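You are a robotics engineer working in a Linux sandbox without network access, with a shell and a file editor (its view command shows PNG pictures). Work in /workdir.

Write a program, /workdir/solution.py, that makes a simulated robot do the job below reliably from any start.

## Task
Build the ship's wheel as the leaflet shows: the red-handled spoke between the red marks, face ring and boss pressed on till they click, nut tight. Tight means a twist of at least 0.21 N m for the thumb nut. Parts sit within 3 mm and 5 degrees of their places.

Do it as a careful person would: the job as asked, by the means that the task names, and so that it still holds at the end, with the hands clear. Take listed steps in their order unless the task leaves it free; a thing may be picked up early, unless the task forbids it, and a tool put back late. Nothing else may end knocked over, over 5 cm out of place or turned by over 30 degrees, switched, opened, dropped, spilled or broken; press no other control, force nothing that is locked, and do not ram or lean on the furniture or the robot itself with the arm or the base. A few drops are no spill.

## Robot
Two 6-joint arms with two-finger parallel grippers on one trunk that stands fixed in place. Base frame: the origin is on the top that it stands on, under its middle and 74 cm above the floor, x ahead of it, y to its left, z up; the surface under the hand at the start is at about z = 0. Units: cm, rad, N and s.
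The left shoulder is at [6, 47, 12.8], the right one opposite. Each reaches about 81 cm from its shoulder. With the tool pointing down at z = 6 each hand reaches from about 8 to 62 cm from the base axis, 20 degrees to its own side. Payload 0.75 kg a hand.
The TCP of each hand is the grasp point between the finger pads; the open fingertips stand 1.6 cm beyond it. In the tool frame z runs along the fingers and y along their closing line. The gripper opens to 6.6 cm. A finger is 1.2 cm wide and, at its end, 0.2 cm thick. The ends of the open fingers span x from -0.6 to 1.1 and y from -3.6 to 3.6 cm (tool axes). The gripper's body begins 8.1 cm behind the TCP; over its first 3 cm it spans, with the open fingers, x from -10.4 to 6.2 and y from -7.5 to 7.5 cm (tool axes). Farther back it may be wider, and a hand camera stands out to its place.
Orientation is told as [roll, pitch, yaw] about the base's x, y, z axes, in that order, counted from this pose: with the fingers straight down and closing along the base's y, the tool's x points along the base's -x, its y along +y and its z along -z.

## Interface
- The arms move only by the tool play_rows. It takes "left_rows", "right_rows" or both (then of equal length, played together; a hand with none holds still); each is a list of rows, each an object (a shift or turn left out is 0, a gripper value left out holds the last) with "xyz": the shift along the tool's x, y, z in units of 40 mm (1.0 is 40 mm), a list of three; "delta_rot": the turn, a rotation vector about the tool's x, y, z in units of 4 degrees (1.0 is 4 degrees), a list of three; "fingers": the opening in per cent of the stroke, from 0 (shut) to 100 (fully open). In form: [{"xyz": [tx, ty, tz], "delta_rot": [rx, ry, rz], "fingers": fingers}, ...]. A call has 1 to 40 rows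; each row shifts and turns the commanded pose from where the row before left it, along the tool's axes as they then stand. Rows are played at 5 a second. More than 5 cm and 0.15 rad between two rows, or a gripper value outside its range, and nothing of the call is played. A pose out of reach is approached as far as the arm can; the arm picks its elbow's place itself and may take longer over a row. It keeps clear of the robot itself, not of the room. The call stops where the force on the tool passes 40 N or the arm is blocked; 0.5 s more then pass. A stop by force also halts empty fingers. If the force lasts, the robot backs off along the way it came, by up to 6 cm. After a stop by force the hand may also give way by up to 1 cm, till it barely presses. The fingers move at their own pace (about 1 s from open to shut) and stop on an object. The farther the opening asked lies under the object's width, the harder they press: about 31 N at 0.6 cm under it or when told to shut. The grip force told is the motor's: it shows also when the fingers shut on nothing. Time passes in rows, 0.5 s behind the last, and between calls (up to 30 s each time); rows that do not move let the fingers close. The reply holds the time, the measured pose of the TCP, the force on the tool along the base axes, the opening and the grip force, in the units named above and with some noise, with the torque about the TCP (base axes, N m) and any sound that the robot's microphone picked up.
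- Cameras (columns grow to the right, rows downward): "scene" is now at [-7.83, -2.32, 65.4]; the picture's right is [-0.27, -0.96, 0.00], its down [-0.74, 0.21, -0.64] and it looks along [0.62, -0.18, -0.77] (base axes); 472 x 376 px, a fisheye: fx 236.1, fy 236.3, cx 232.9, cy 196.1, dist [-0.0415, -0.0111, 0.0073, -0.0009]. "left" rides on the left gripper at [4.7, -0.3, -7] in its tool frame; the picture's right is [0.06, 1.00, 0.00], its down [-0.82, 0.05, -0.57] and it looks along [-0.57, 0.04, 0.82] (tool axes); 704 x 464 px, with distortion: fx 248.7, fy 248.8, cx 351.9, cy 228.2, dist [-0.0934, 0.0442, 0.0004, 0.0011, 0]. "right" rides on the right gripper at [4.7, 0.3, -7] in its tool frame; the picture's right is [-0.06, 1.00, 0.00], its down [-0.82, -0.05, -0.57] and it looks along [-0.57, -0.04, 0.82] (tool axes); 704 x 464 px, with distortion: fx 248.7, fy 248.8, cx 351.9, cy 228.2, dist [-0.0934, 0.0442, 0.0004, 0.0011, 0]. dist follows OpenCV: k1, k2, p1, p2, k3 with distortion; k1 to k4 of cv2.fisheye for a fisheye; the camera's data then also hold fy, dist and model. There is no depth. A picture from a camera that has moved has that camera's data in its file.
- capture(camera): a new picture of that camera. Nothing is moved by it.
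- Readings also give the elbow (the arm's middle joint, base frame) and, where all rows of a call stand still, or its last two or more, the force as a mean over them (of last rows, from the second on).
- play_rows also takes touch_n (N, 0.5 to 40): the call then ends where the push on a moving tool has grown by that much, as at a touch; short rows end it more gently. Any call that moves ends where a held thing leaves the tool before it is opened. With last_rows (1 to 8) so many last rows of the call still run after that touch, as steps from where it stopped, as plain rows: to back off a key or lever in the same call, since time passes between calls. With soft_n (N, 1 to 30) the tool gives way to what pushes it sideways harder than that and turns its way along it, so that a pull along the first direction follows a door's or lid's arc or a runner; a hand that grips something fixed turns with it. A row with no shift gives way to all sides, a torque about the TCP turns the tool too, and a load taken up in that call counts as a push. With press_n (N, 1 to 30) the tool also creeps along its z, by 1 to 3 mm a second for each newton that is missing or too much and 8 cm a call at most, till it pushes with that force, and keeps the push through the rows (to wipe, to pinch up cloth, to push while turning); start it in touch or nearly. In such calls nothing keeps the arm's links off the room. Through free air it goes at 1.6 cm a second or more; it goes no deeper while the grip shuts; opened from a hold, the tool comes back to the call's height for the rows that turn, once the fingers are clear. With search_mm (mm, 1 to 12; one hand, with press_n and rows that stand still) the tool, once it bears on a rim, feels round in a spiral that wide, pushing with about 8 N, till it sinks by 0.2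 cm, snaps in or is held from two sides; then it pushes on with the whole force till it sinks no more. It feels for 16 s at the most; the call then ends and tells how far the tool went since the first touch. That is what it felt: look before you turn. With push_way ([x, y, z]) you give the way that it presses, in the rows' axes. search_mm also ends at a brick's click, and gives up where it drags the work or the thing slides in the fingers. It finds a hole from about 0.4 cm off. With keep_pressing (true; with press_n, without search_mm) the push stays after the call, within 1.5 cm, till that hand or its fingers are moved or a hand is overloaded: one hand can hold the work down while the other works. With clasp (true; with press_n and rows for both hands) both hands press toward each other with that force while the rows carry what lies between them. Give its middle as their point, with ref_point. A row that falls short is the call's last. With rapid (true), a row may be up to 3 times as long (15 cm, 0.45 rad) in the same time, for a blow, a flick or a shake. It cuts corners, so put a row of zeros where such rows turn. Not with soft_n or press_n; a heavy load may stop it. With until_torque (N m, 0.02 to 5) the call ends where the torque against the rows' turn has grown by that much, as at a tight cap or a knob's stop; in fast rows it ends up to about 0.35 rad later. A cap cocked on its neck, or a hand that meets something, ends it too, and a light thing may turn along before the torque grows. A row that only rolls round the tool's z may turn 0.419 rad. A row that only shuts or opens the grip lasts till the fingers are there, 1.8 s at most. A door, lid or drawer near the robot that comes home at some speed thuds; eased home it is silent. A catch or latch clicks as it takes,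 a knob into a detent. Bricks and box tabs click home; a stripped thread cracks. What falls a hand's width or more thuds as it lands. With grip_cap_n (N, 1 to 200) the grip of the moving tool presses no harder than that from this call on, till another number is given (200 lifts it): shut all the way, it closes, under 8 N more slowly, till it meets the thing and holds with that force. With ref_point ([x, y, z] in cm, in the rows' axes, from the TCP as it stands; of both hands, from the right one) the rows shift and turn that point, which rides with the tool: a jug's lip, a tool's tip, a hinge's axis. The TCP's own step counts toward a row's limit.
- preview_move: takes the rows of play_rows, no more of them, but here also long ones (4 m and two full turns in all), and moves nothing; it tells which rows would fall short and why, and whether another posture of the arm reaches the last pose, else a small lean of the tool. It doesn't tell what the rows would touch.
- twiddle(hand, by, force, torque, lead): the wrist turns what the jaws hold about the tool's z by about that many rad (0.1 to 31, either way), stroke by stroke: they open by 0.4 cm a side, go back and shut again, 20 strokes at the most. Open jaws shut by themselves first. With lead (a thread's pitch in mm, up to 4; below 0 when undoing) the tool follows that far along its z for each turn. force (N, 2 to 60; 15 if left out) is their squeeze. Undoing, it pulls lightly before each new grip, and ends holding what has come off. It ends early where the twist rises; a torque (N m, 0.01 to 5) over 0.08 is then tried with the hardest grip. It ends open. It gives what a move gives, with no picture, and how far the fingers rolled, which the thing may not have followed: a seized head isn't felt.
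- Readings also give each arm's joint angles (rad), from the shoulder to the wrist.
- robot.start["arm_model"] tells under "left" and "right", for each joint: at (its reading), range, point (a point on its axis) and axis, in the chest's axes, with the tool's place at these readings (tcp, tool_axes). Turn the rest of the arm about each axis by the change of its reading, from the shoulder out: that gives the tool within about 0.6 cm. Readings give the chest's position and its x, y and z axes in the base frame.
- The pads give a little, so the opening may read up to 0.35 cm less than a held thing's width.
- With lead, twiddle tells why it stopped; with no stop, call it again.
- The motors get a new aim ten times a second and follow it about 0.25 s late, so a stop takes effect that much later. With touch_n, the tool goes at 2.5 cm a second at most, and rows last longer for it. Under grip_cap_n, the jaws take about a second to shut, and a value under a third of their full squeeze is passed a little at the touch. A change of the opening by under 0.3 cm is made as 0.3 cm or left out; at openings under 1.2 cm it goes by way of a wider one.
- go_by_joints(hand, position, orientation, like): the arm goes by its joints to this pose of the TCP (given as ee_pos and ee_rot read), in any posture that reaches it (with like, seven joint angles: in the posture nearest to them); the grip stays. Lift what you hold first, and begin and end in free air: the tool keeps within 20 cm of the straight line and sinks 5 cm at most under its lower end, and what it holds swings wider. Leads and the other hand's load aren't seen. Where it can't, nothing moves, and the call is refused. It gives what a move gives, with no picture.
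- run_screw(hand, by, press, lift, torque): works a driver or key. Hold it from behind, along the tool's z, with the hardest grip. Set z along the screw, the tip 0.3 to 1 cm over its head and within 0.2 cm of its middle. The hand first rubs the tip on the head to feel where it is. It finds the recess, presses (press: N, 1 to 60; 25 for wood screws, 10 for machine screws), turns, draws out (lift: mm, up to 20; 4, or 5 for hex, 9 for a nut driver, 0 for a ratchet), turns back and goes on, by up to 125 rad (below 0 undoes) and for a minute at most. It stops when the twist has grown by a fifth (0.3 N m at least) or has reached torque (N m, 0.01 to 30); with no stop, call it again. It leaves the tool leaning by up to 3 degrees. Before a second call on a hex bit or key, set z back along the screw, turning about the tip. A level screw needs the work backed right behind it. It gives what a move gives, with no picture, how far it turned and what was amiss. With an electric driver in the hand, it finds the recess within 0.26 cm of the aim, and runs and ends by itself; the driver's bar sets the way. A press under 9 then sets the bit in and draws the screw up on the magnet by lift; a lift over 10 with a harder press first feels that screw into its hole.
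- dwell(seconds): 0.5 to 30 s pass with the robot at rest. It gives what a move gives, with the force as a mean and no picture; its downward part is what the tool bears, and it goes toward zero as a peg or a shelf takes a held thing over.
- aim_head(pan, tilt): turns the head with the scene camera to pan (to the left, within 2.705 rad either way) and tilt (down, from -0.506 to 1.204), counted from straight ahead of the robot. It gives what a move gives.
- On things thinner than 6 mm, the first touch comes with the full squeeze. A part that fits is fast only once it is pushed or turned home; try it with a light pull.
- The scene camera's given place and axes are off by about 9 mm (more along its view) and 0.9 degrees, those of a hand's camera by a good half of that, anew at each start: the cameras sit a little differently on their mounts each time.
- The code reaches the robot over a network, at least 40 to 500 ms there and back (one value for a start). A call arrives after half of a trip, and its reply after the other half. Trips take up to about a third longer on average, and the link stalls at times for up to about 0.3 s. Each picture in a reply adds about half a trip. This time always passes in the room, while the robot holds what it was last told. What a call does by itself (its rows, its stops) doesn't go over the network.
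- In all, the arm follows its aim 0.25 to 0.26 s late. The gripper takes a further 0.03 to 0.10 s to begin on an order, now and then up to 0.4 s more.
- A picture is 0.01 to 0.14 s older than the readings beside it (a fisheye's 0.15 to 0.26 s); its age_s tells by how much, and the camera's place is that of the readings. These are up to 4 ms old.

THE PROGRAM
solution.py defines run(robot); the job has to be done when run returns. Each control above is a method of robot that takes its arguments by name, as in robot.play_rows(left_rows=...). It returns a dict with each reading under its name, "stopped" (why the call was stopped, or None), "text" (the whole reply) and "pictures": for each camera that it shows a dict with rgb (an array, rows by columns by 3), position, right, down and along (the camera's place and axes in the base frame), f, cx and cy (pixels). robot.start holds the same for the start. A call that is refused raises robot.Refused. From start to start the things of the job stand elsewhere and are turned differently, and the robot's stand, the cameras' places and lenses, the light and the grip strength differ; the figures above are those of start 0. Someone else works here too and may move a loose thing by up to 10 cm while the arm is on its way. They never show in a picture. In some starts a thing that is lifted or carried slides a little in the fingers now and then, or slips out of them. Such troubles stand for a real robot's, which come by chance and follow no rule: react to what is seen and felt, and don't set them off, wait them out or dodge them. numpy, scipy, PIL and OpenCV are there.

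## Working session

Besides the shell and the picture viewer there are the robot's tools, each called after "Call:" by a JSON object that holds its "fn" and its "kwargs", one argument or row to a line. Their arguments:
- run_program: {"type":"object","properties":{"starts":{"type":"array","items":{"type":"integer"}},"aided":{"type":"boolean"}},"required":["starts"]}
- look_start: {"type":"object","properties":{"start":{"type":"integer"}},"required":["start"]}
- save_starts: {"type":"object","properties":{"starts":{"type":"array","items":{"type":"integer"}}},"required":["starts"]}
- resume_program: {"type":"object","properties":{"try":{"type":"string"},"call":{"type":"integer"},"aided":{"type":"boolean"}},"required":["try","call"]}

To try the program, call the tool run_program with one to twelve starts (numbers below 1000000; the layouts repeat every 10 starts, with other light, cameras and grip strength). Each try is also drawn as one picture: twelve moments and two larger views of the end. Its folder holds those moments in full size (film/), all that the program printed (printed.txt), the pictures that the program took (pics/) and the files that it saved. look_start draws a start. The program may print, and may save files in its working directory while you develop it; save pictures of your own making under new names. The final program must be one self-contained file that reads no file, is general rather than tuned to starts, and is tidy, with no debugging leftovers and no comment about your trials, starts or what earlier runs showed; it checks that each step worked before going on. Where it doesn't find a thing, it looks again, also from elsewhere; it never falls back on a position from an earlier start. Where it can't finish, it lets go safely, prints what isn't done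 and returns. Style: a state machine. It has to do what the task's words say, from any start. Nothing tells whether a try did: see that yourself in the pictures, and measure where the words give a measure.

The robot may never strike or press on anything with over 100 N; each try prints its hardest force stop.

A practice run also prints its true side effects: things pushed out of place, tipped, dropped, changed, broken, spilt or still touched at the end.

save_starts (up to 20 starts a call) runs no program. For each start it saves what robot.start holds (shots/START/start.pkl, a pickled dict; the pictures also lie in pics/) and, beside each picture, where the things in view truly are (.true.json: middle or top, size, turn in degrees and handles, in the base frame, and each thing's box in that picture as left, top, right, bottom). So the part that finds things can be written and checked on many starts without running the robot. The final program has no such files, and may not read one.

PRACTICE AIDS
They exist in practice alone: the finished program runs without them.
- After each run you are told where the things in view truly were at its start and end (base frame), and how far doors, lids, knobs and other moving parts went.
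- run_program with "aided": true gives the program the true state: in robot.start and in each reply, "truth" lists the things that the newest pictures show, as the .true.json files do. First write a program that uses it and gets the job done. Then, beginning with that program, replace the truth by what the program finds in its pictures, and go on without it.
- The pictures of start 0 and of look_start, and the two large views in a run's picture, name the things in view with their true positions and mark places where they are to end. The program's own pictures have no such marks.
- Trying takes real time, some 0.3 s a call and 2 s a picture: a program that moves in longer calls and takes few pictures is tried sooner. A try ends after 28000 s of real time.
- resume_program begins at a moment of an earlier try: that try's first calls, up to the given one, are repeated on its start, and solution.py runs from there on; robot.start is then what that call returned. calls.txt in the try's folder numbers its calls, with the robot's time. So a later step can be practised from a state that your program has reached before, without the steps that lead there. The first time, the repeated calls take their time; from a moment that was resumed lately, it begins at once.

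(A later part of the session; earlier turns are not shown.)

```bash
cd /workdir && wc -l src/*.py && cat src/f_job.py
```

```text
  122 src/a_geometry.py
  240 src/b_view.py
  152 src/c_models.py
  205 src/d_parts.py
  324 src/e_arm.py
  636 src/f_job.py
 1679 total


# ---------------------------------------------------------------- the job

@dataclass(eq=False)
class Step:
    """One part and its place on the wheel, with how it is handled."""
    part: Part
    place: np.ndarray
    turns: np.ndarray       # turns about its z that leave the place the same
    rolls: tuple            # the same about its x
    grasps: list            # (pose of the tool on the part, cost), each also for the turns
    width: float            # the opening at which it is held
    gape: float             # the opening around it
    hover: float            # the height over its place at which it is lined up
    rest: float             # the height over its place at which it rests before it is fastened
    play: tuple             # how far it shifts and turns in the fingers as a rule, along its own axes
    side: int               # the side on which it is looked for first
    setbacks: int = 0


def grasp_at(point, yaw, pitch=0.0):
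    """The tool's pose with the low end of its fingertips on either side of a point."""
    axes = tool_axes(yaw, pitch)
    return pose(point - axes @ (max(0, -1.3 * pitch), 0, 1.6), axes)


def leaflet_steps():
    clock = np.arange(12) * PI / 6
    spoke_grasps = [(grasp_at(-0.65 * UP, yaw, pitch), abs(pitch) + 0.05 * yaw)
                    for yaw in (0, PI) for pitch in (0, 0.15, -0.15, 0.3, -0.3, 0.45, -0.45)]
    ring_grasps = [(grasp_at(EYELETS[0] * [1, 1, 0] + 0.05 * UP, yaw), 0) for yaw in (PI / 2, -PI / 2)]
    disc_grasps, boss_grasps = ([(grasp_at(height * UP, 0, pitch), 2 * abs(pitch)) for pitch in (0, 0.2, -0.2, 0.4, -0.4)]
                                for height in (0.17, 0.55))
    spoke_play, disc_play = (0.3, 0.1, 0.05, 0.001, 0.05, 0.02), (0.15, 0.1, 0.1, 0.02, 0.03, 0.001)
    boss_play = (0.15, 0.03, 0.02, 0.001, 0.001, 0.001)
    spokes = [Step(SPOKE if k else RED_SPOKE, level(5.37 * heading(k * PI / 4) + 2.63 * UP, k * PI / 4), clock[:1],
                   (0, 0.15, -0.15, 0.3, -0.3), spoke_grasps, 1.25, 3.2, 1.7, 0, spoke_play, 1) for k in range(8)]
    return spokes + [
        Step(RING, level(3.25 * UP, PI / 8), clock[::3], (0,), ring_grasps, 2.0, 4.4, 1.4, 0.25, Ring.DOUBT, -1),
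        Step(PLATE, pose(3.28 * UP), clock, (0,), disc_grasps, 5.35, 6.6, 3.3, 0, disc_play, -1),
        Step(NUT, pose(4.27 * UP), clock, (0,), disc_grasps, 2.8, 4.8, 2.35, 0.75, disc_play, -1),
        Step(BOSS, pose(5.38 * UP), clock, (0,), boss_grasps, 2.45, 4.4, 1.25, 0.2, boss_play, -1)]


def strain(arm, goal):
    """How awkward a pose and the way down to it are; infinite where they can't be had."""
    low, high = arm.reach(goal), arm.reach(shifted(goal, 5 * UP))
    if low is None or high is None:
        return np.inf
    far_ahead = max(0, carry(goal, Arm.BODY)[:, 0].max() - 46)
    return 2 * max(0, 0.85 - high[2]) + 0.03 * abs(low[5]) + 0.8 * arm.crowding(low) + 0.05 * far_ahead


def viewpoint(arm, target, distance, yaw, slant=0.34):
    """A pose in which the hand's camera sees a target, at that slant from the fingers' direction; or None."""
    away = unit((target - arm.shoulder) * [1, 1, 0])
    for lean in (0, 0.15, -0.15, 0.3, -0.3, 0.45, 0.6):
        axes = turn(np.cross(away, UP) * lean) @ tool_axes(yaw, slant - 0.09)
        goal = pose(target - axes @ (distance * turn([0, -slant, 0]) @ UP + arm.mount[:3, 3]), axes)
        joints = arm.reach(goal)
        if joints is not None and arm.crowding(joints) < 0.5 and carry(goal, Arm.BODY)[:, 0].max() < 54:
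            return goal
    return None


def park(arm):
    if arm.tool[1, 3] * arm.sign < 28 or arm.tool[2, 3] < 16:
        arm.travel(pose((26, 33 * arm.sign, 20), tool_axes(0)), 16)


class Job:
    """The state machine. Each state is a method that returns the next one; trouble in any of them leads to recover."""
    PATIENCE = 12
    LOOKOUTS = np.array([(x, y, 2.0) for x in (33, 43, 22) for y in (36, -36, 12, -12)])
    TIGHT, WRIST_FRICTION, SWING = 0.21, 0.08, 2.2

    def __init__(self, robot):
        self.robot = robot
        self.arms = Arm(robot, "right"), Arm(robot, "left")
        self.arm, self.uncalibrated = self.arms[0], list(self.arms)
        self.steps, self.done = leaflet_steps(), []
        self.wheel_at, self.trouble, self.failed = {}, None, None
        self.take_up_step()

    def take_up_step(self):
        self.wheel = Wheel([(step.part.shape, step.place) for step in self.done])
        self.hint = self.lying = self.grasp = self.picked_at = self.held = self.place = None
        self.tried, self.plans, self.goes, self.twist = [], 0, 0, 0
        self.handled = self.pressed = False
        for arm in self.arms:
            arm.heard = ""

    @property
    def step(self):
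        return self.steps[0]

    @property
    def part(self):
        return self.step.part

    @property
    def other(self):
        return self.arms[self.arm is self.arms[0]]

    @property
    def fast(self):
        """Whether the part has clicked home or has been tightened."""
        clicked = any(sound in arm.heard for arm in self.arms for sound in ("snap", "click"))
        return self.twist > self.TIGHT or (clicked and self.part in (RING, BOSS))

    @property
    def holding(self):
        return self.held is not None and 0.55 * self.step.width < self.arm.opening < self.step.width + 0.5

    def run(self):
        state = self.find_wheel
        while state:
            if DEBUG: DEBUG.state(self, state)  #DBG
            try:
                state = state()
            except (Trouble, self.robot.Refused) as trouble:
                print(f"Setback with the {self.part.name}: {trouble}.")
                if DEBUG: DEBUG.trouble(self, trouble)  #DBG
                self.trouble, self.failed = trouble, state
                self.step.setbacks += 1
                state = self.recover if self.step.setbacks < self.PATIENCE else self.give_up

    def use(self, arm):
        self.arm = arm
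        park(self.other)

    # The wheel

    def find_wheel(self):
        picture = self.robot.start["pictures"]["scene"]
        if self.trouble:
            for arm in self.arms:
                park(arm)
            self.robot.aim_head(pan=(0, 0.35, -0.35)[self.step.setbacks % 3], tilt=0.95)
            picture = self.robot.capture(camera="scene")["pictures"]["scene"]
        middle = self.wheel.sweep(View(picture), (28, 0), 30, 0, 1)[0]
        if self.wheel_at:
            shift = (middle - self.wheel_at[self.arm])[:3, 3] * [1, 1, 0]
            self.wheel_at = {arm: shifted(at, shift) for arm, at in self.wheel_at.items()}
        else:
            self.wheel_at = dict.fromkeys(self.arms, middle)
        return self.calibrate if self.uncalibrated else self.survey

    def calibrate(self):
        """Calibrates one arm: its camera by its fingers, then its joints by the wheel as seen from several sides."""
        arm = self.uncalibrated[0]
        self.use(arm)
        park(arm)
        views, openings = [], []
        for opening in (2.5, Arm.STROKE):
            arm.set_opening(opening)
            views.insert(0, arm.look())
            openings.insert(0, arm.opening)
        if arm.calibrate_mount(views, openings) < 0.6:
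            arm.travel(pose((30, (10 + 3 * self.step.setbacks) * arm.sign, 20), tool_axes(0)), 16)
            raise Trouble("the fingers can't be made out")
        sightings, yaw_seen, worst = [], None, 0
        for yaw, distance in ((0, 26), (-1.5, 20), (-2.4, 16), (0.1, 14), (1.2, 18)):
            middle = self.wheel_at[arm][:3, 3]
            goal = viewpoint(arm, middle + 3 * UP, distance, yaw * arm.sign)
            if goal is not None:
                arm.travel(goal, 14)
                view = arm.look()
                fit = self.wheel.find(view, middle, yaw_seen)
                if fit.good():
                    sightings.append((view.joints, inv(view.pose) @ fit.pose))
                    worst = arm.calibrate_joints(sightings)
                    self.wheel_at[arm] = arm.tool @ arm.mount @ sightings[-1][1]
                    yaw_seen = bearing(self.wheel_at[arm][:, 0])
                if DEBUG: DEBUG.log("sighting", arm.side, fit.quality, worst, self.wheel_at[arm][:3, 3])  #DBG
        if len(sightings) < 3 or worst > 0.4:
            arm.offsets, arm.mount = np.zeros(6), arm.finger_mount
            raise WheelLost("the sightings of the wheel don't agree")
        self.uncalibrated.pop(0)
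        return self.calibrate if self.uncalibrated else self.find_part

    def sight_wheel(self, arm, view):
        """Brings the wheel's pose up to date from a view. Each arm keeps it in the frame of its own calibration."""
        before = self.wheel_at[arm]
        fit = self.wheel.follow(view, before)
        if not fit.good(0.6, 80):
            fit = max(fit, self.wheel.find(view, before[:3, 3], bearing(before[:, 0])), key=Fit.merit)
        if DEBUG: DEBUG.log("wheel", fit.quality, fit.count, DEBUG.mm(offset(before, fit.pose)), DEBUG.brief(self.wheel))  #DBG
        if not fit.good(0.5, 80) or tilt(fit.pose) > 0.1:
            raise WheelLost("the wheel is not where it was")
        change = inv(before) @ fit.pose
        self.wheel_at = {one: at @ level(change[:3, 3] * [1, 1, 0], bearing(change[:, 0]))
                         for one, at in self.wheel_at.items()}
        self.wheel_at[arm] = fit.pose

    def seen_in_place(self, step, arm, view):
        """Whether a view shows a part in its place or, as long as it isn't fastened, resting just over it."""
        place = self.wheel_at[arm] @ step.place
        rest = step.rest if step is self.step and not self.fast else 0
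        fit = step.part.fit(view, [shifted(place, share * rest * UP) for share in (1, 0.5, 0)], 4)
        miss = offset(place, fit.pose)
        if DEBUG: DEBUG.log("in place?", step.part.name, fit.quality, fit.count, DEBUG.mm(miss), DEBUG.brief(step.part, step))  #DBG
        return (step.part.confirms(view, fit) and norm(miss[:2]) < 0.25 and -0.7 < miss[2] < rest + 0.35
                and norm(miss[3:]) < (0.03 if step.part is RING else 0.06))

    def survey(self):
        """Looks the wheel over. Spokes that have left their slots are taken up again."""
        arm = self.arm
        self.use(arm)
        arm.set_opening(Arm.STROKE)
        unseen, placed = [] if len(self.done) > 8 or self.fast else list(self.done), self.fast
        for yaw, distance in ((0, 22), (-1.6, 20), (1.2, 20), (-2.6, 20)):
            goal = viewpoint(arm, self.wheel_at[arm][:3, 3] + 3 * UP, distance, yaw * arm.sign)
            if goal is not None:
                arm.travel(goal, 14)
                view = arm.look()
                self.sight_wheel(arm, view)
                unseen = [step for step in unseen if not self.seen_in_place(step, arm, view)]
                placed = placed or (self.handled and self.seen_in_place(self.step, arm, view))
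                if not unseen and (placed or yaw or not self.handled):
                    break
        if unseen:
            self.done = [step for step in self.done if step not in unseen]
            self.steps = unseen + self.steps
            self.take_up_step()
            self.hint, self.handled = (self.wheel_at[arm] @ self.step.place)[:3, 3], True
            raise Trouble("it has left its slot")
        return self.fasten if placed else self.find_part

    # Taking a part

    def find_part(self):
        if self.lying is not None:
            self.tried.append((self.lying[:3, 3], (self.lying @ self.grasp)[:3, :3]))
        self.lying, self.grasp = None, pose()
        start = self.LOOKOUTS[int(self.step.side < 0)] if self.hint is None else self.hint
        lookouts = sorted(self.LOOKOUTS, key=lambda target: norm(target - start))
        for target in lookouts if self.hint is None else [np.clip(start, (18, -44, 2), (46, 44, 2))] + lookouts:
            arm = self.arms[int(target[1] + 8 * self.step.side > 0)]
            goal = viewpoint(arm, target, 30, 0, 0.2)
            if goal is None:
                continue
            self.use(arm)
            arm.set_opening(Arm.STROKE)
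            arm.travel(goal)
            fits = self.part.find_all(arm.look(), target, 20, self.to_be_had)
            if DEBUG: DEBUG.log("found", [(round(float(f.quality), 2), f.pose[:3, 3].round(1).tolist()) for f in fits[:6]])  #DBG
            if fits:
                self.note_lying(max(fits, key=lambda fit: fit.merit() / (1 + len(self.tries_at(fit.pose)))).pose)
                self.plans = 0
                return self.plan_grasp
        raise Trouble("it can't be found")

    def tries_at(self, frame):
        """The tool's axes in the tries that have failed with the part lying there."""
        return [axes for spot, axes in self.tried if norm((spot - frame[:3, 3])[:2]) < 2]

    def to_be_had(self, frame):
        """Whether a part that was seen lies on the table and is none of those in the wheel."""
        built_in = any(self.part.overlap(self.wheel_at[self.arm] @ step.place, frame)
                       for step in self.done if step.part.shape is self.part.shape)
        return frame[0, 3] < 52 and abs(frame[1, 3]) < 62 and not built_in

    def note_lying(self, frame):
        self.lying = frame if tilt(frame) > 0.06 else levelled(frame)
        self.hint = frame[:3, 3]

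    def best_place(self, arm, grasp, start, known):
        """The cost and the turn of the place to which a grasp brings the part best; known keeps strains for reuse."""
        options = []
        for angle, roll in product(self.step.turns, self.step.rolls):
            place = self.step.place @ pose(rotation=turn_z(angle) @ turn([roll, 0, 0]))
            there = self.wheel_at[arm] @ place @ grasp
            key = (there.round(2) + 0.0).tobytes()
            if key not in known:
                known[key] = strain(arm, there) + 3 * abs(roll) - 0.1 * (self.part is RING) * there[1, 3] * arm.sign
            options.append((known[key] + 0.03 * abs(wrap(bearing(there[:, 0]) - bearing(start[:, 0]))), place))
        return min(options, key=lambda option: option[0])

    def plan_grasp(self):
        """Chooses the arm and the grasp that serve both for taking and for placing; one that has failed costs more."""
        for arm in (self.arm, self.other):
            lying, known = self.wheel_at[arm] @ inv(self.wheel_at[self.arm]) @ self.lying, {}
            options = []
            for turned in (lying @ level((0, 0, 0), angle) for angle in self.step.turns):
                for grasp, cost in self.step.grasps:
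                    start = turned @ grasp
                    cost += strain(arm, start) + 4 * abs(start[2, 1])
                    cost += 0.7 * sum(norm(axes - start[:3, :3]) < 0.8 for axes in self.tries_at(lying))
                    if np.isfinite(cost):
                        options.append((cost + self.best_place(arm, grasp, start, known)[0], turned, grasp))
< truncated lines 301-313 >
..., (3, 2, 2))
        else:
            fit = part.locate(view, before, 24)
        if DEBUG: DEBUG.log("lying", fit.quality, fit.count, fit.pose[:3, 3], DEBUG.mm(offset(self.lying, fit.pose)))  #DBG
        unmoved = fit.good(0.75) and norm((fit.pose - before)[:3, 3]) < 1.2
        fits = [fit] if (unmoved or part.confirms(view, fit)) and self.to_be_had(fit.pose) else []
        if not fits or not fit.good(0.7):
            fits += part.find_all(view, before[:3, 3], 12, self.to_be_had)
            if DEBUG: DEBUG.log("  about", [(round(float(f.quality), 2), f.pose[:3, 3].round(1).tolist()) for f in fits[:6]])  #DBG
        fits = [one for one in fits if one.good(0.68 - 0.03 * self.step.setbacks)]
        if not fits or self.plans > 4:
            raise PartLost("it is not where it was")
        self.note_lying(max(fits, key=lambda one: one.merit() * (1.05 if one is fit else 1)).pose)
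        change = offset(before, self.lying)
        return norm(change[:3]) < 3 and norm(change[3:]) < 0.12

    def over_grasp(self):
        return lifted(shifted(self.lying @ self.grasp, 4 * UP), 7.5)

    def approach(self):
        arm = self.arm
        if self.part is RING:
            goal = viewpoint(arm, self.lying[:3, 3], 21, bearing(-(self.lying @ self.grasp)[:, 0]))
            if goal is not None:
                arm.travel(goal)
                if not self.sight_lying():
                    return self.plan_grasp
        arm.travel(self.over_grasp())
        arm.set_opening(self.step.gape)
        for _ in range(4):
            if not self.sight_lying():
                return self.plan_grasp
            miss = difference(self.over_grasp(), arm.tool)
            if norm(miss[:2]) < 0.3 and abs(miss[2]) < 1 and norm(miss[3:]) < 0.04:
                break
            arm.move(self.over_grasp())
        return self.grip

    def grip(self):
        arm, goal = self.arm, self.lying @ self.grasp
        self.handled = True
        arm.settle(shifted(goal, 1.9 * UP), 0.2)
        arm.move(goal, step=0.7)
        arm.ease()
        if difference(arm.tool, goal)[2] > 0.4:
            raise Trouble("something is in the way of the fingers")
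        arm.set_opening(0)
        self.picked_at, self.held, self.goes = arm.tool, inv(arm.tool) @ self.lying, 0
        self.held[1, 3] = inv(self.grasp)[1, 3]
        if DEBUG: DEBUG.log("gripped", arm.opening, DEBUG.mm(offset(inv(self.grasp), self.held)))  #DBG
        self.feel_held()
        arm.move(shifted(arm.tool, 2.8 * UP))
        self.feel_held()
        return self.carry

    def feel_held(self):
        if not self.holding:
            raise Trouble("it is not in the fingers")

    # Putting it on the wheel

    def goal(self, height):
        """The tool's pose for the held part to be that high over its place."""
        return self.wheel_at[self.arm] @ shifted(self.place, height * UP) @ inv(self.held)

    def watch_from_the_side(self, arm):
        axes = turn([-0.5 * arm.sign, 0, 0]) @ tool_axes(0, 0.25)
        eye = self.wheel_at[arm][:3, 3] + 4 * UP - 24 * axes @ [-0.3, 0, 0.95]
        arm.set_opening(Arm.STROKE)
        arm.travel(pose(eye - axes @ arm.mount[:3, 3], axes), 16)

    def carry(self):
        arm = self.arm
        if self.part is RING and not self.goes:
            self.watch_from_the_side(self.other)
            self.sight_wheel(self.other, self.other.look())
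        self.place, self.goes = self.best_place(arm, inv(self.held), arm.tool, {})[1], self.goes + 1
        arm.travel(self.goal(5))
        return self.line_up

    def measure(self):
        """Sees the held part and the wheel in one picture; gives the part's offset from its place."""
        arm = self.arm
        self.feel_held()
        view = arm.look()
        if self.part is RING:
            eye = self.other
            view = eye.look()
            fit = RING.fit(view, [self.wheel_at[eye] @ inv(self.wheel_at[arm]) @ arm.tool @ self.held], 0)
        else:
            eye = arm
            fit = self.part.in_fingers(view, arm.tool, self.held, self.step.play)
        if DEBUG: DEBUG.log("held", fit.quality, fit.count, DEBUG.mm(offset(inv(self.grasp), inv(arm.tool) @ self.wheel_at[arm] @ inv(self.wheel_at[eye]) @ fit.pose)))  #DBG
        if not fit.good(0.4 if self.part is BOSS else 0.5):
            raise Trouble("it can't be made out in the fingers")
        self.sight_wheel(eye, view.without(self.part.shape, fit.pose))
        on_wheel = inv(self.wheel_at[eye]) @ fit.pose
        self.held = inv(arm.tool) @ self.wheel_at[arm] @ on_wheel
        miss = difference(on_wheel, self.place)
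        if self.part not in (RING, SPOKE, RED_SPOKE):
            self.place, miss[5] = self.place @ level((0, 0, 0), miss[5]), 0
        if DEBUG: DEBUG.log("  off", DEBUG.mm(miss), DEBUG.brief(self.part, self.step))  #DBG
        return miss

    def line_up(self):
        arm, hover = self.arm, self.step.hover
        miss = self.measure()
        if norm(miss[:2]) > 2.5:
            raise Trouble("its place has moved")
        if norm(miss[:2]) > 0.8:
            arm.move(self.goal(miss[2]))
        for round_ in range(10):
            arm.move(self.goal(hover))
            miss, slack = self.measure(), 1 + 0.15 * round_
            if (norm(miss[:2]) < 0.08 * slack and abs(miss[2] - hover) < 0.25 * slack
                    and norm([*miss[3:5], 2 * miss[5]]) < 0.02 * slack):
                return self.lower
        raise Trouble("it can't be lined up")

    def lower(self):
        arm, rest = self.arm, self.step.rest
        for height in (self.step.hover - 1.2, rest)[self.part is not PLATE:]:
            arm.move(self.goal(height - 0.15), step=0.9)
            miss = self.measure()
            if miss[2] > height + 0.2:
                arm.push(4)
                miss = self.measure()
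            if miss[2] > height + 0.3 or norm(miss[:2]) > 0.3:
                raise Trouble("it has caught on something")
        return self.press_held_boss if self.part is BOSS else self.release

    def release(self):
        arm = self.arm
        self.held = None
        arm.ease()
        arm.set_opening(min(self.step.width + 1.5, Arm.STROKE))
        arm.move(shifted(arm.tool, 4 * UP))
        return self.check

    def check(self):
        eye = self.other if self.part is RING else self.arm
        view = eye.look()
        self.hint = (self.wheel_at[eye] @ self.step.place)[:3, 3]
        self.sight_wheel(eye, view.without(self.part.shape, self.wheel_at[eye] @ self.step.place))
        if not self.seen_in_place(self.step, eye, view) and not self.fast:
            raise Trouble("it isn't seen in its place")
        return self.fasten

    # Fastening it

    def fasten(self):
        ways = {RING: self.press_ring, NUT: self.screw_nut, BOSS: self.find_part if self.pressed else self.press_loose_boss}
        if self.part in ways and not self.fast:
            return ways[self.part]
        if len(self.steps) == 1:
            return self.finish
        self.done.append(self.steps.pop(0))
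        self.take_up_step()
        return self.survey if self.part is RING else self.find_part

    @staticmethod
    def set_down_on(arm, goal):
        arm.set_opening(0)
        arm.travel(shifted(goal, 1.2 * UP))
        arm.move(shifted(goal, -0.1 * UP), step=0.7)

    def press(self, arms, forces):
        """Pushes harder and harder, up to one stage beyond the click."""
        for force in forces:
            clicked = self.fast
            play({arm: arm.rows_to_push(force, 5) + STILL for arm in arms})
            if DEBUG: DEBUG.log("press", force, self.fast, [(arm.tool[:3, 3], arm.reply[arm.side + "_ft_force"]) for arm in arms])  #DBG
            if clicked:
                break
        play({arm: arm.rows_to_push(0, 5) for arm in arms})

    def press_ring(self):
        """Both hands press on the ring, opposite each other, so that it goes down level."""
        across = heading(PI / 2 + (0, 0.35, -0.35)[self.step.setbacks % 3])
        for arm in (self.arm, self.other):
            outward = arm.sign * across
            spot = self.wheel_at[arm][:3, 3] + 8.5 * outward + 4.7 * UP
            leaning = pose(spot, turn(0.2 * np.cross(UP, outward)))
            self.set_down_on(arm, leaning @ grasp_at(0 * UP, bearing(across) - PI / 2))
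        self.press(self.arms, (10, 16, 22, 28))
        for arm in self.arms:
            arm.rise(10.5)
        if not self.fast:
            raise Trouble("it doesn't click")
        self.watch_from_the_side(self.other)
        return self.check

    def press_held_boss(self):
        self.press([self.arm], (6, 11, 16))
        self.pressed = False
        return self.release

    def press_loose_boss(self):
        """Out of the fingers the boss can right itself on the stud; their shut tips press it home."""
        arm, self.pressed = self.arm, True
        top = carry(self.wheel_at[arm] @ self.step.place, (BOSS_SHAPE.height + self.step.rest) * UP)
        yaw = bearing(top - arm.shoulder)
        self.set_down_on(arm, min((grasp_at(top, yaw, pitch) for pitch in (0, -0.2, -0.4)),
                                  key=lambda goal: strain(arm, goal) + tilt(goal @ pose(rotation=DOWNWARD))))
        self.press([arm], (8, 14, 20, 26))
        arm.rise(11.5)
        if not self.fast:
            raise Trouble("it doesn't click")
        return self.check

    def around_nut(self, height):
        """The upright tool around the nut at that height over its seat, with the wrist wound back for a stroke."""
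        nut = carry(self.wheel_at[self.arm] @ self.step.place, height * UP)
        return grasp_at(nut + 0.27 * UP, bearing(nut - self.arm.shoulder) + self.SWING)

    def sight_nut(self, height):
        """The height over its seat of the nut on the stud."""
        arm = self.arm
        view = arm.look()
        self.sight_wheel(arm, view.without(NUT_SHAPE, self.wheel_at[arm] @ shifted(self.step.place, height * UP)))
        seat = self.wheel_at[arm] @ self.step.place
        fit = max((fit_outline(view, NUT_SHAPE, shifted(seat, start * UP), (0.03, 0.03, 1, 0.005, 0.005, 0.001))
                   for start in (height, 0.1, 0.7)), key=Fit.merit)
        if DEBUG: DEBUG.log("nut", fit.quality, DEBUG.mm(offset(seat, fit.pose)), DEBUG.brief(NUT))  #DBG
        if not fit.good(0.5):
            raise Trouble("it isn't seen on the stud")
        return offset(seat, fit.pose)[2]

    def screw_nut(self):
        """Runs the nut down stroke by stroke with the nearer arm, and tightens it."""
        self.use(min(self.arms, key=lambda arm: norm(self.wheel_at[arm][:3, 3] - arm.shoulder) - 3 * (arm is self.arm)))
        arm, heights, twists = self.arm, [self.step.rest], []
        arm.set_opening(self.step.gape)
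        arm.travel(shifted(self.around_nut(heights[-1]), 2 * UP))
        while len(twists) < 3 and self.twist < self.TIGHT + 0.07:
            heights.append(self.sight_nut(heights[-1]))
            if len(heights) > 22 or (len(heights) > 6 and heights[-1] > max(0.1, heights[-6] - 0.12)):
                raise Trouble("it doesn't run down the thread")
            arm.settle(self.around_nut(heights[-1]), 0.1)
            arm.set_opening(0)
            if abs(arm.opening - self.step.width) > 0.35:
                raise Trouble("it is not in the fingers")
            start = arm.joints[5]
            play({arm: arm.rows_to_push(4, 3)})
            stroke = arm.rows_to_roll(2 * self.SWING, 0.3 if heights[-1] > 0.25 else 0.14)
            if play({arm: stroke}, until_torque=0.12) and heights[-1] < 0.25:
                twists.append(self.tighten())
                self.twist = max(twists)
            arm.ease()
            arm.set_opening(self.step.gape)
            if len(twists) < 3 and self.twist < self.TIGHT + 0.07:
                play({arm: arm.rows_to_roll(-abs(arm.joints[5] - start), 0.35) + STILL})
        arm.move(shifted(arm.tool, 4 * UP))
        if not self.fast:
            raise Trouble("it doesn't get tight")
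        return self.check

    def tighten(self):
        """Creeps on with the nut, pressing the wheel onto the table so that it stays; gives the greatest twist."""
        arm, twist = self.arm, 0
        height = arm.tool[2, 3]
        arm.push(10)
        for _ in range(13):
            play({arm: arm.rows_to_roll(0.04, 0.03) + STILL})
            if DEBUG: DEBUG.log("creep", arm.tool[2, 3] - height, arm.opening, arm.reply[arm.side + "_ft_force"], arm.reply[arm.side + "_moment"])  #DBG
            if arm.tool[2, 3] < height - 0.3:
                break
            twist = max(twist, arm.reply[arm.side + "_moment"][2] - self.WRIST_FRICTION)
            if twist > self.TIGHT + 0.07:
                break
        return twist

    # After trouble, and the end

    def put_back(self):
        """Sets the held part down where it was taken from."""
        arm = self.arm
        if self.part is RING:
            park(self.other)
        goal = self.lying @ inv(self.held)
        goal = goal if arm.solve(goal) is not None else self.picked_at
        arm.travel(shifted(goal, 2 * UP))
        arm.move(goal, step=0.7)
        self.hint, self.handled = self.lying[:3, 3], False

    def free_hands(self):
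        """Lets go where the hands are and lifts them."""
        self.held = None
        for arm in (self.arm, self.other):
            arm.ease()
            if arm is self.arm and arm.opening < self.step.gape - 0.3:
                arm.set_opening(self.step.gape)
            arm.rise(11.5)

    def recover(self):
        """A part that is still held gets further goes and is then put back. Else the hands let go and look anew."""
        if isinstance(self.trouble, PartLost):
            return self.find_part
        self.arm.ease()
        if self.holding and not self.fast:
            if self.goes < 3 and not isinstance(self.trouble, WheelLost):
                return self.carry
            if self.failed != self.recover:
                self.put_back()
        elif self.held is not None:
            self.hint = (self.arm.tool @ self.held)[:3, 3] * [1, 1, 0] + 2 * UP
        self.free_hands()
        return self.find_wheel if self.uncalibrated or isinstance(self.trouble, WheelLost) else self.survey

    def withdraw(self):
        for arm in (self.arm, self.other):
            try:
                park(arm)
            except (Trouble, self.robot.Refused) as trouble:
                print(f"The {arm.side} hand stays where it is: {trouble}.")

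    def give_up(self):
        for action in (self.put_back, self.free_hands)[not self.holding or self.fast:]:
            try:
                action()
            except (Trouble, self.robot.Refused) as trouble:
                print(f"While letting go: {trouble}.")
        self.withdraw()
        print("Not done: " + ", ".join(step.part.name for step in self.steps) + ".")

    def finish(self):
        self.withdraw()
        print("The wheel is built.")


def run(robot):
    Job(robot).run()
```

```bash
cd /workdir && sed -n 298,316p src/f_job.py && cat src/e_arm.py
```

```text
                return self.approach
        raise PartLost("it is out of reach")

    def sight_lying(self):
        """Brings the pose of the part to be taken up to date; tells whether the grasp as planned still suits it."""
        view, part, before = self.arm.look(), self.part, self.lying
        if part is RING and norm(view.eye - before[:3, 3]) < 19:
            fit = fit_outline(view, RING_SHAPE, before, (0.2, 0.2, 0.1, 0.002, 0.002, 0.005), (3, 2, 2))
        else:
            fit = part.locate(view, before, 24)
        if DEBUG: DEBUG.log("lying", fit.quality, fit.count, fit.pose[:3, 3], DEBUG.mm(offset(self.lying, fit.pose)))  #DBG
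        unmoved = fit.good(0.75) and norm((fit.pose - before)[:3, 3]) < 1.2
        fits = [fit] if (unmoved or part.confirms(view, fit)) and self.to_be_had(fit.pose) else []
        if not fits or not fit.good(0.7):
            fits += part.find_all(view, before[:3, 3], 12, self.to_be_had)
            if DEBUG: DEBUG.log("  about", [(round(float(f.quality), 2), f.pose[:3, 3].round(1).tolist()) for f in fits[:6]])  #DBG
        fits = [one for one in fits if one.good(0.68 - 0.03 * self.step.setbacks)]
        if not fits or self.plans > 4:
            raise PartLost("it is not where it was")


# ---------------------------------------------------------------- the arms

STILL = [{}] * 3


class Chain:
    """The kinematics of one arm."""
    LIVE = [0, 1, 3, 4, 5, 6]

    def __init__(self, model, chest):
        self.at, self.limits = np.array(model["at"])[self.LIVE], np.array(model["range"])[self.LIVE]
        self.points = np.array(model["point"])[self.LIVE] + chest
        self.axes = unit(np.array(model["axis"])[self.LIVE])
        self.home = pose(model["tcp"] + chest, Rotation.from_matrix(np.array(model["tool_axes"]).T).as_matrix())

    def unfold(self, joints):
        """The tool's pose, and a point and the axis of each joint."""
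        frame, points, axes = np.eye(4), [], []
        for axis, point, change in zip(self.axes, self.points, joints - self.at):
            points.append(carry(frame, point))
            axes.append(frame[:3, :3] @ axis)
            rotation = turn(axis * change)
            frame = frame @ pose(point - rotation @ point, rotation)
        return frame @ self.home, np.array(points), np.array(axes)

    def forward(self, joints):
        return self.unfold(joints)[0]

    def jacobian(self, joints):
        tool, points, axes = self.unfold(joints)
        return np.c_[np.cross(axes, tool[:3, 3] - points), axes].T

    def inverse(self, goal, seed):
        """The joint angles next to seed that give a pose; None where it is out of reach."""
        joints = np.array(seed, float)
        for _ in range(40):
            step = np.linalg.lstsq(self.jacobian(joints), difference(goal, self.forward(joints)), rcond=None)[0]
            joints += step * min(1, 0.4 / (np.abs(step).max() + 1e-9))
            if np.abs(step).max() < 1e-4:
                return joints
        return None


def finger_outline(opening):
    """The fingers' edges in the tool's frame, each running so that the finger lies on the side of its normal."""
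    edges = []
    for side in (1, -1):
        y = opening / 2
        for start, end, count in (((0.811, y, 1.6), (-0.169, y, 1.6), 6), ((-0.169, y, 1.6), (-2.57, y + 0.666, -5), 24),
                                  ((1.433, y + 1.551, -1.5), (0.811, y + 0.197, 1.6), 20)):
            ends = np.array([start, end]) * [1, side, 1]
            edges.append(line_edge(*ends[::side], count))
    return np.vstack(edges)


class Arm:
    """One arm with its camera. Its goals and views are in true poses, as far as its calibration goes."""
    STROKE = 6.6
    STIFFNESS = np.array([390.0, 280.0, 400.0, 120.0, 160.0, 40.0])
    SAG = np.array([0, 0.5, 0.22, 0.65, 0.33, 0]) / 1000
    FRICTION = np.array([3.3, 5.7, 3, 3.4, 3.8, 3.3]) / 1000
    LOAD_FRICTION = np.array([0, 0.33, 0.165, 0, 0, 0]) / 1000
    BODY = np.array([(-10.4, 0, -9), (6.2, 0, -8)] + [(x, y, -9) for x in (-3, 3) for y in (-7.5, 7.5)])
    HAND = np.vstack([BODY] + [[(x, y, -1), (1.3 * x, 1.3 * y, -6.5)] for x in (-3, 3) for y in (-6, 6)])

    def __init__(self, robot, side):
        self.robot, self.side = robot, side
        self.sign = 1 if side == "left" else -1
        self.chain = Chain(robot.start["arm_model"][side], np.array(robot.start["chest position"]))
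        sin, cos = np.sin(0.6127), np.cos(0.6127)
        self.given_mount = (pose(rotation=turn_z(-0.0602 * self.sign))
                            @ pose((4.75, 0, -7.027), [[0, -cos, -sin], [1, 0, 0], [0, -sin, cos]]))
        self.mount = self.finger_mount = self.given_mount
        self.offsets, self.heard = np.zeros(6), ""
        self.take(robot.start)
        self.upright = self.joints.copy()
        self.note_stop()

    @property
    def shoulder(self):
        return self.chain.points[1]

    @property
    def tool(self):
        return self.chain.forward(self.joints + self.offsets)

    def take(self, reply):
        self.reply = reply
        read = pose(reply[self.side + "_ee_pos"],
                    Rotation.from_euler("xyz", reply[self.side + "_ee_rot"]).as_matrix() @ DOWNWARD)
        angles = np.array(reply[self.side + "_joint angles"])[Chain.LIVE]
        solved = self.chain.inverse(read, angles)
        self.joints = angles if solved is None else solved
        self.opening = reply[self.side + "_opening"]
        self.heard += str(reply.get("heard") or "")

    # Seeing

    def look(self):
        reply = self.robot.capture(camera=self.side)
        self.heard += str(reply.get("heard") or "")
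        view = View(reply["pictures"][self.side])
        view.joints, view.tool = self.joints, self.tool
        view.pose = view.tool @ self.mount
        for side in (1, -1):
            y = self.opening / 2
            corners = [(-2.57, y + 0.67, -5), (-0.17, y, 1.6), (0.81, y, 1.6), (0.81, y + 0.2, 1.6), (1.57, y + 1.86, -2.2),
                       (1.57, y + 5, -2.2), (1.57, y + 9, -2.2), (-2.57, y + 9, -5), (-2.57, y + 4, -5)]
            view.hide(view.project(carry(view.tool, np.array(corners) * [1, side, 1])))
        if DEBUG: DEBUG.view(self, view)  #DBG
        return view

    def calibrate_mount(self, views, openings):
        """Finds where the camera sits on the hand from the fingers' outline; gives the share of it that was found."""
        def placed(view, opening, change):
            view.pose = pose(self.given_mount[:3, 3] + change[:3], turn(change[3:]) @ self.given_mount[:3, :3])
            return view.place_edges(np.eye(4), finger_outline(opening))

        def contrast(change):
            pixels, normals = placed(views[0], openings[0], change)
            return (views[0].sample(pixels - 3 * normals, shade) - views[0].sample(pixels + 3 * normals, shade)).mean()

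        def misses(change):
            return np.concatenate([((placed(view, opening, change)[0] - targets) * normals).sum(1) * weights
                                   for view, opening, targets, normals, weights in matches])

        shade = cv2.GaussianBlur(np.clip(views[0].image.max(2), 50, 120), (0, 0), 2)
        steps = np.arange(-1.5, 1.51, 0.15)
        change = max((np.array([x, y, z, 0, 0, 0]) for x in steps for y in steps[3:-3] for z in steps[::2]), key=contrast)
        for reach in (6, 4, 3, 2):
            matches = []
            for view, opening in zip(views, openings):
                pixels, normals = placed(view, opening, change)
                targets, strength = view.find_edges(pixels, normals, reach, darker_ahead=True)
                matches.append((view, opening, targets, normals, np.sqrt(np.minimum(strength / 0.15, 1))))
            change = least_squares(lambda six: np.r_[misses(six), 0.3 * six / [0.5, 0.5, 0.5, 0.006, 0.006, 0.006]],
                                   change, loss="cauchy", f_scale=0.3 * reach).x
        share = np.mean(np.abs(misses(change)) < 0.7)
        self.mount = self.finger_mount = views[0].pose
        return share

    def calibrate_joints(self, sightings):
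        """Fits the joints' offsets to sightings (joint angles, pose in the camera) of the resting wheel.

        Gives the largest miss that is left, in cm.
        """
        top = pose(WheelShape.TOP * UP)

        def misses(values):
            wheel = level((values[12], values[13], 0), values[14]) @ top
            mount = self.finger_mount @ nudge(values[6:12])
            return np.array([difference(self.chain.forward(joints + values[:6]) @ mount @ seen @ top, wheel)
                             for joints, seen in sightings])

        first = self.chain.forward(sightings[0][0] + self.offsets) @ self.mount @ sightings[0][1]
        doubt = [0.015, 0.015, 0.015, 0.05, 0.05, 0.05, 0.05, 0.05, 0.1, 0.003, 0.003, 0.003]
        values = least_squares(lambda values: np.r_[(misses(values) / np.repeat([0.07, 0.004], 3)).ravel(),
                                                    values[:12] / doubt],
                               np.r_[self.offsets, np.zeros(6), first[:2, 3], bearing(first[:, 0])], loss="soft_l1").x
        worst = norm(misses(values)[:, :3], axis=1).max()
        if DEBUG: DEBUG.log("calibration", self.side, np.degrees(values[:6]), values[6:], misses(values).std(0))  #DBG
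        self.offsets, self.mount = values[:6], self.finger_mount @ nudge(values[6:12])
        return worst

    # Reach

    def solve(self, goal, margin=0.0):
        """The joint readings for a true pose of the tool, that far from the joints' limits and from a stretched arm."""
        joints = self.chain.inverse(goal, self.upright)
        if joints is None:
            return None
        joints = wrap(joints - self.offsets)
        room = np.r_[joints - self.chain.limits[:, 0], self.chain.limits[:, 1] - joints, joints[2] - 0.45, joints[4] - 0.05]
        return joints if room.min() > margin else None

    def crowding(self, joints):
        """By how much hand or elbow come nearer than they should to the arm's base, the trunk or the wall on the left."""
        tool, points, _ = self.chain.unfold(joints)
        hand, elbow = carry(tool, self.HAND), points[2]
        from_base = np.maximum(np.abs(hand - self.shoulder)[:, :2].max(1) - 9.3, hand[:, 2] - 10.5).min()
        return max(0, 1.5 - from_base, 9.5 - norm(hand[:, :2], axis=1).min(), hand[:, 1].max() - 58, elbow[1] - 51)

    def reach(self, goal):
        """The joint readings for a pose that the arm can work in, with the hand's body clear of the table; or None."""
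        joints = self.solve(goal, 0.09)
        clear = joints is not None and self.crowding(joints) < 2.5 and carry(goal, self.BODY)[:, 2].min() > 6.5
        return joints if clear else None

    def over(self, frame, height):
        """The pose at that height over a frame, or as high over it as the arm reaches."""
        higher = (lifted(frame, reached) for reached in np.arange(height, frame[2, 3], -1.5))
        return next((one for one in higher if self.solve(one, 0.05) is not None), frame)

    def path_to(self, goals, step):
        """Joint readings along straight lines through the goals."""
        path = [self.joints]
        for goal in goals:
            first, last = path[-1], self.solve(goal)
            if last is None:
                raise Trouble(f"the {self.side} hand can't reach {goal[:3, 3].round()}")
            start = self.chain.forward(first + self.offsets)[:3, 3]
            count = int(max(norm(goal[:3, 3] - start) / step, np.abs(last - first).max() / 0.13)) + 1
            for share in np.arange(1, count + 1) / count:
                between = first + share * (last - first) + self.offsets
                frame = pose(start + share * (goal[:3, 3] - start), self.chain.forward(between)[:3, :3])
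                solved = self.chain.inverse(frame, between)
                path.append((between if solved is None else solved) - self.offsets)
        return path

    # The motors' aim

    def led(self, joints, ways=0):
        """The aim that holds the joints at these angles against their load, or brings them there those ways."""
        _, points, axes = self.chain.unfold(joints)
        levers = (np.cross(UP, points[5] - points) * axes).sum(1)
        return joints - self.SAG * levers + ways * (self.FRICTION + self.LOAD_FRICTION * np.abs(levers))

    def note_stop(self):
        """After a stop, the aim is only roughly known."""
        self.aim = self.chain.forward(self.led(self.joints))

    def rows_to(self, aims, least=1):
        """Rows that lead the aim through the given joint angles, at least so many for each."""
        rows = []
        for aim in map(self.chain.forward, aims):
            step = inv(self.aim) @ aim
            spin = turn_vector(step[:3, :3])
            count = max(least, int(max(norm(step[:3, 3]) / 4.8, norm(spin) / 0.145)) + 1)
            rows += [{"xyz": (turn(-spin * i / count) @ step[:3, 3] / count / 4).tolist(),
                      "delta_rot": (np.degrees(spin) / count / 4).tolist()} for i in range(count)]
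            self.aim = aim
        return rows

    def rows_to_push(self, force, count):
        """Rows that bring the tool's push on what it rests on to that many newtons, straight down."""
        give = self.chain.jacobian(self.joints)[:3].T @ (-force * UP) / 100 / self.STIFFNESS
        return self.rows_to([self.led(self.joints, np.clip(give / 0.01, -1, 1)) + give], count)

    def rows_to_roll(self, angle, step):
        """Rows that only roll the wrist, by about that step each."""
        count = int(abs(angle) / step) + 1
        self.aim = self.aim @ pose(rotation=turn_z(angle))
        return [{"delta_rot": [0, 0, np.degrees(angle) / count / 4]}] * count

    def aim_at(self, angles):
        """Sets the aim to near joint angles. Going by the joints does that exactly, while rows let it drift."""
        aim = self.chain.forward(angles)
        try:
            self.take(self.robot.go_by_joints(
                hand=self.side, position=aim[:3, 3].tolist(), like=np.insert(angles, 2, 0).tolist(),
                orientation=Rotation.from_matrix(aim[:3, :3] @ DOWNWARD).as_euler("xyz").tolist()))
        except self.robot.Refused:
            play({self: self.rows_to([angles], 2)})
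        self.aim = aim
        if self.reply["stopped"]:
            self.note_stop()
            raise Trouble(f"a move was stopped: {self.reply['stopped']}")

    # Moving

    def ease(self):
        """Stays where it is, and takes the push and the twist off what the tool touches."""
        self.aim_at(self.led(self.joints))

    def move(self, goal, step=3.0):
        """Goes to a near pose in exact, straight steps, once the motors have taken up the joints' friction.

        On the way down it ends where something holds the tool back.
        """
        path = self.path_to([goal], step)
        for joints, ahead in zip(path, path[1:2] + path[1:]):
            change = ahead - self.joints
            self.aim_at(self.led(joints, np.sign(change) * (np.abs(change) > 0.001)))
            if DEBUG: DEBUG.step(self, joints, change)  #DBG
            if (self.chain.forward(self.joints) - self.chain.forward(joints))[2, 3] > 0.5:
                break

    def settle(self, goal, tolerance):
        """Goes to a near pose and corrects what is left, going by the readings."""
        for _ in range(3):
            if norm(difference(goal, self.tool)[:3]) > tolerance:
                self.move(goal)

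    def rise(self, height):
        if self.tool[2, 3] < height - 1:
            self.move(self.over(self.tool, height))

    def travel(self, goal, height=11.0):
        """Goes to a pose at the given height; where the direct way is crowded, also by way of the open table."""
        self.rise(height)
        self.ease()
        over = self.over(goal, height)
        detour = [shifted(end, np.r_[(33, 36 * self.sign) - end[:2, 3], 0]) for end in (self.tool, over)]
        path = self.path_to([over], 3)
        around = self.path_to([frame for frame in detour if self.solve(frame) is not None] + [over], 3)
        if max(map(self.crowding, around)) + 0.5 < max(map(self.crowding, path)):
            path = around
        play({self: self.rows_to([self.led(joints) for joints in path[1:]])})
        self.move(goal)

    def set_opening(self, opening):
        play({self: [{"fingers": 100 * opening / self.STROKE}] * 2})

    def push(self, force):
        play({self: self.rows_to_push(force, 4) + STILL})


def play(rows, **options):
    """Plays rows, given by arm. Tells whether the torque that was asked for ended them; any other stop is trouble."""
    for first in range(0, max(map(len, rows.values())), 40):
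        reply = next(iter(rows)).robot.play_rows(
            **{arm.side + "_rows": rows[arm][first:first + 40] for arm in rows}, **options)
        stopped = reply["stopped"] or next((key for key in reply if "out of reach" in key), None)
        for arm in rows:
            arm.take(reply)
            if stopped:
                arm.note_stop()
        if stopped and "until_torque" in options and "torque" in stopped:
            return True
        if stopped:
            raise Trouble(f"a move was stopped: {stopped}")
    return False
```

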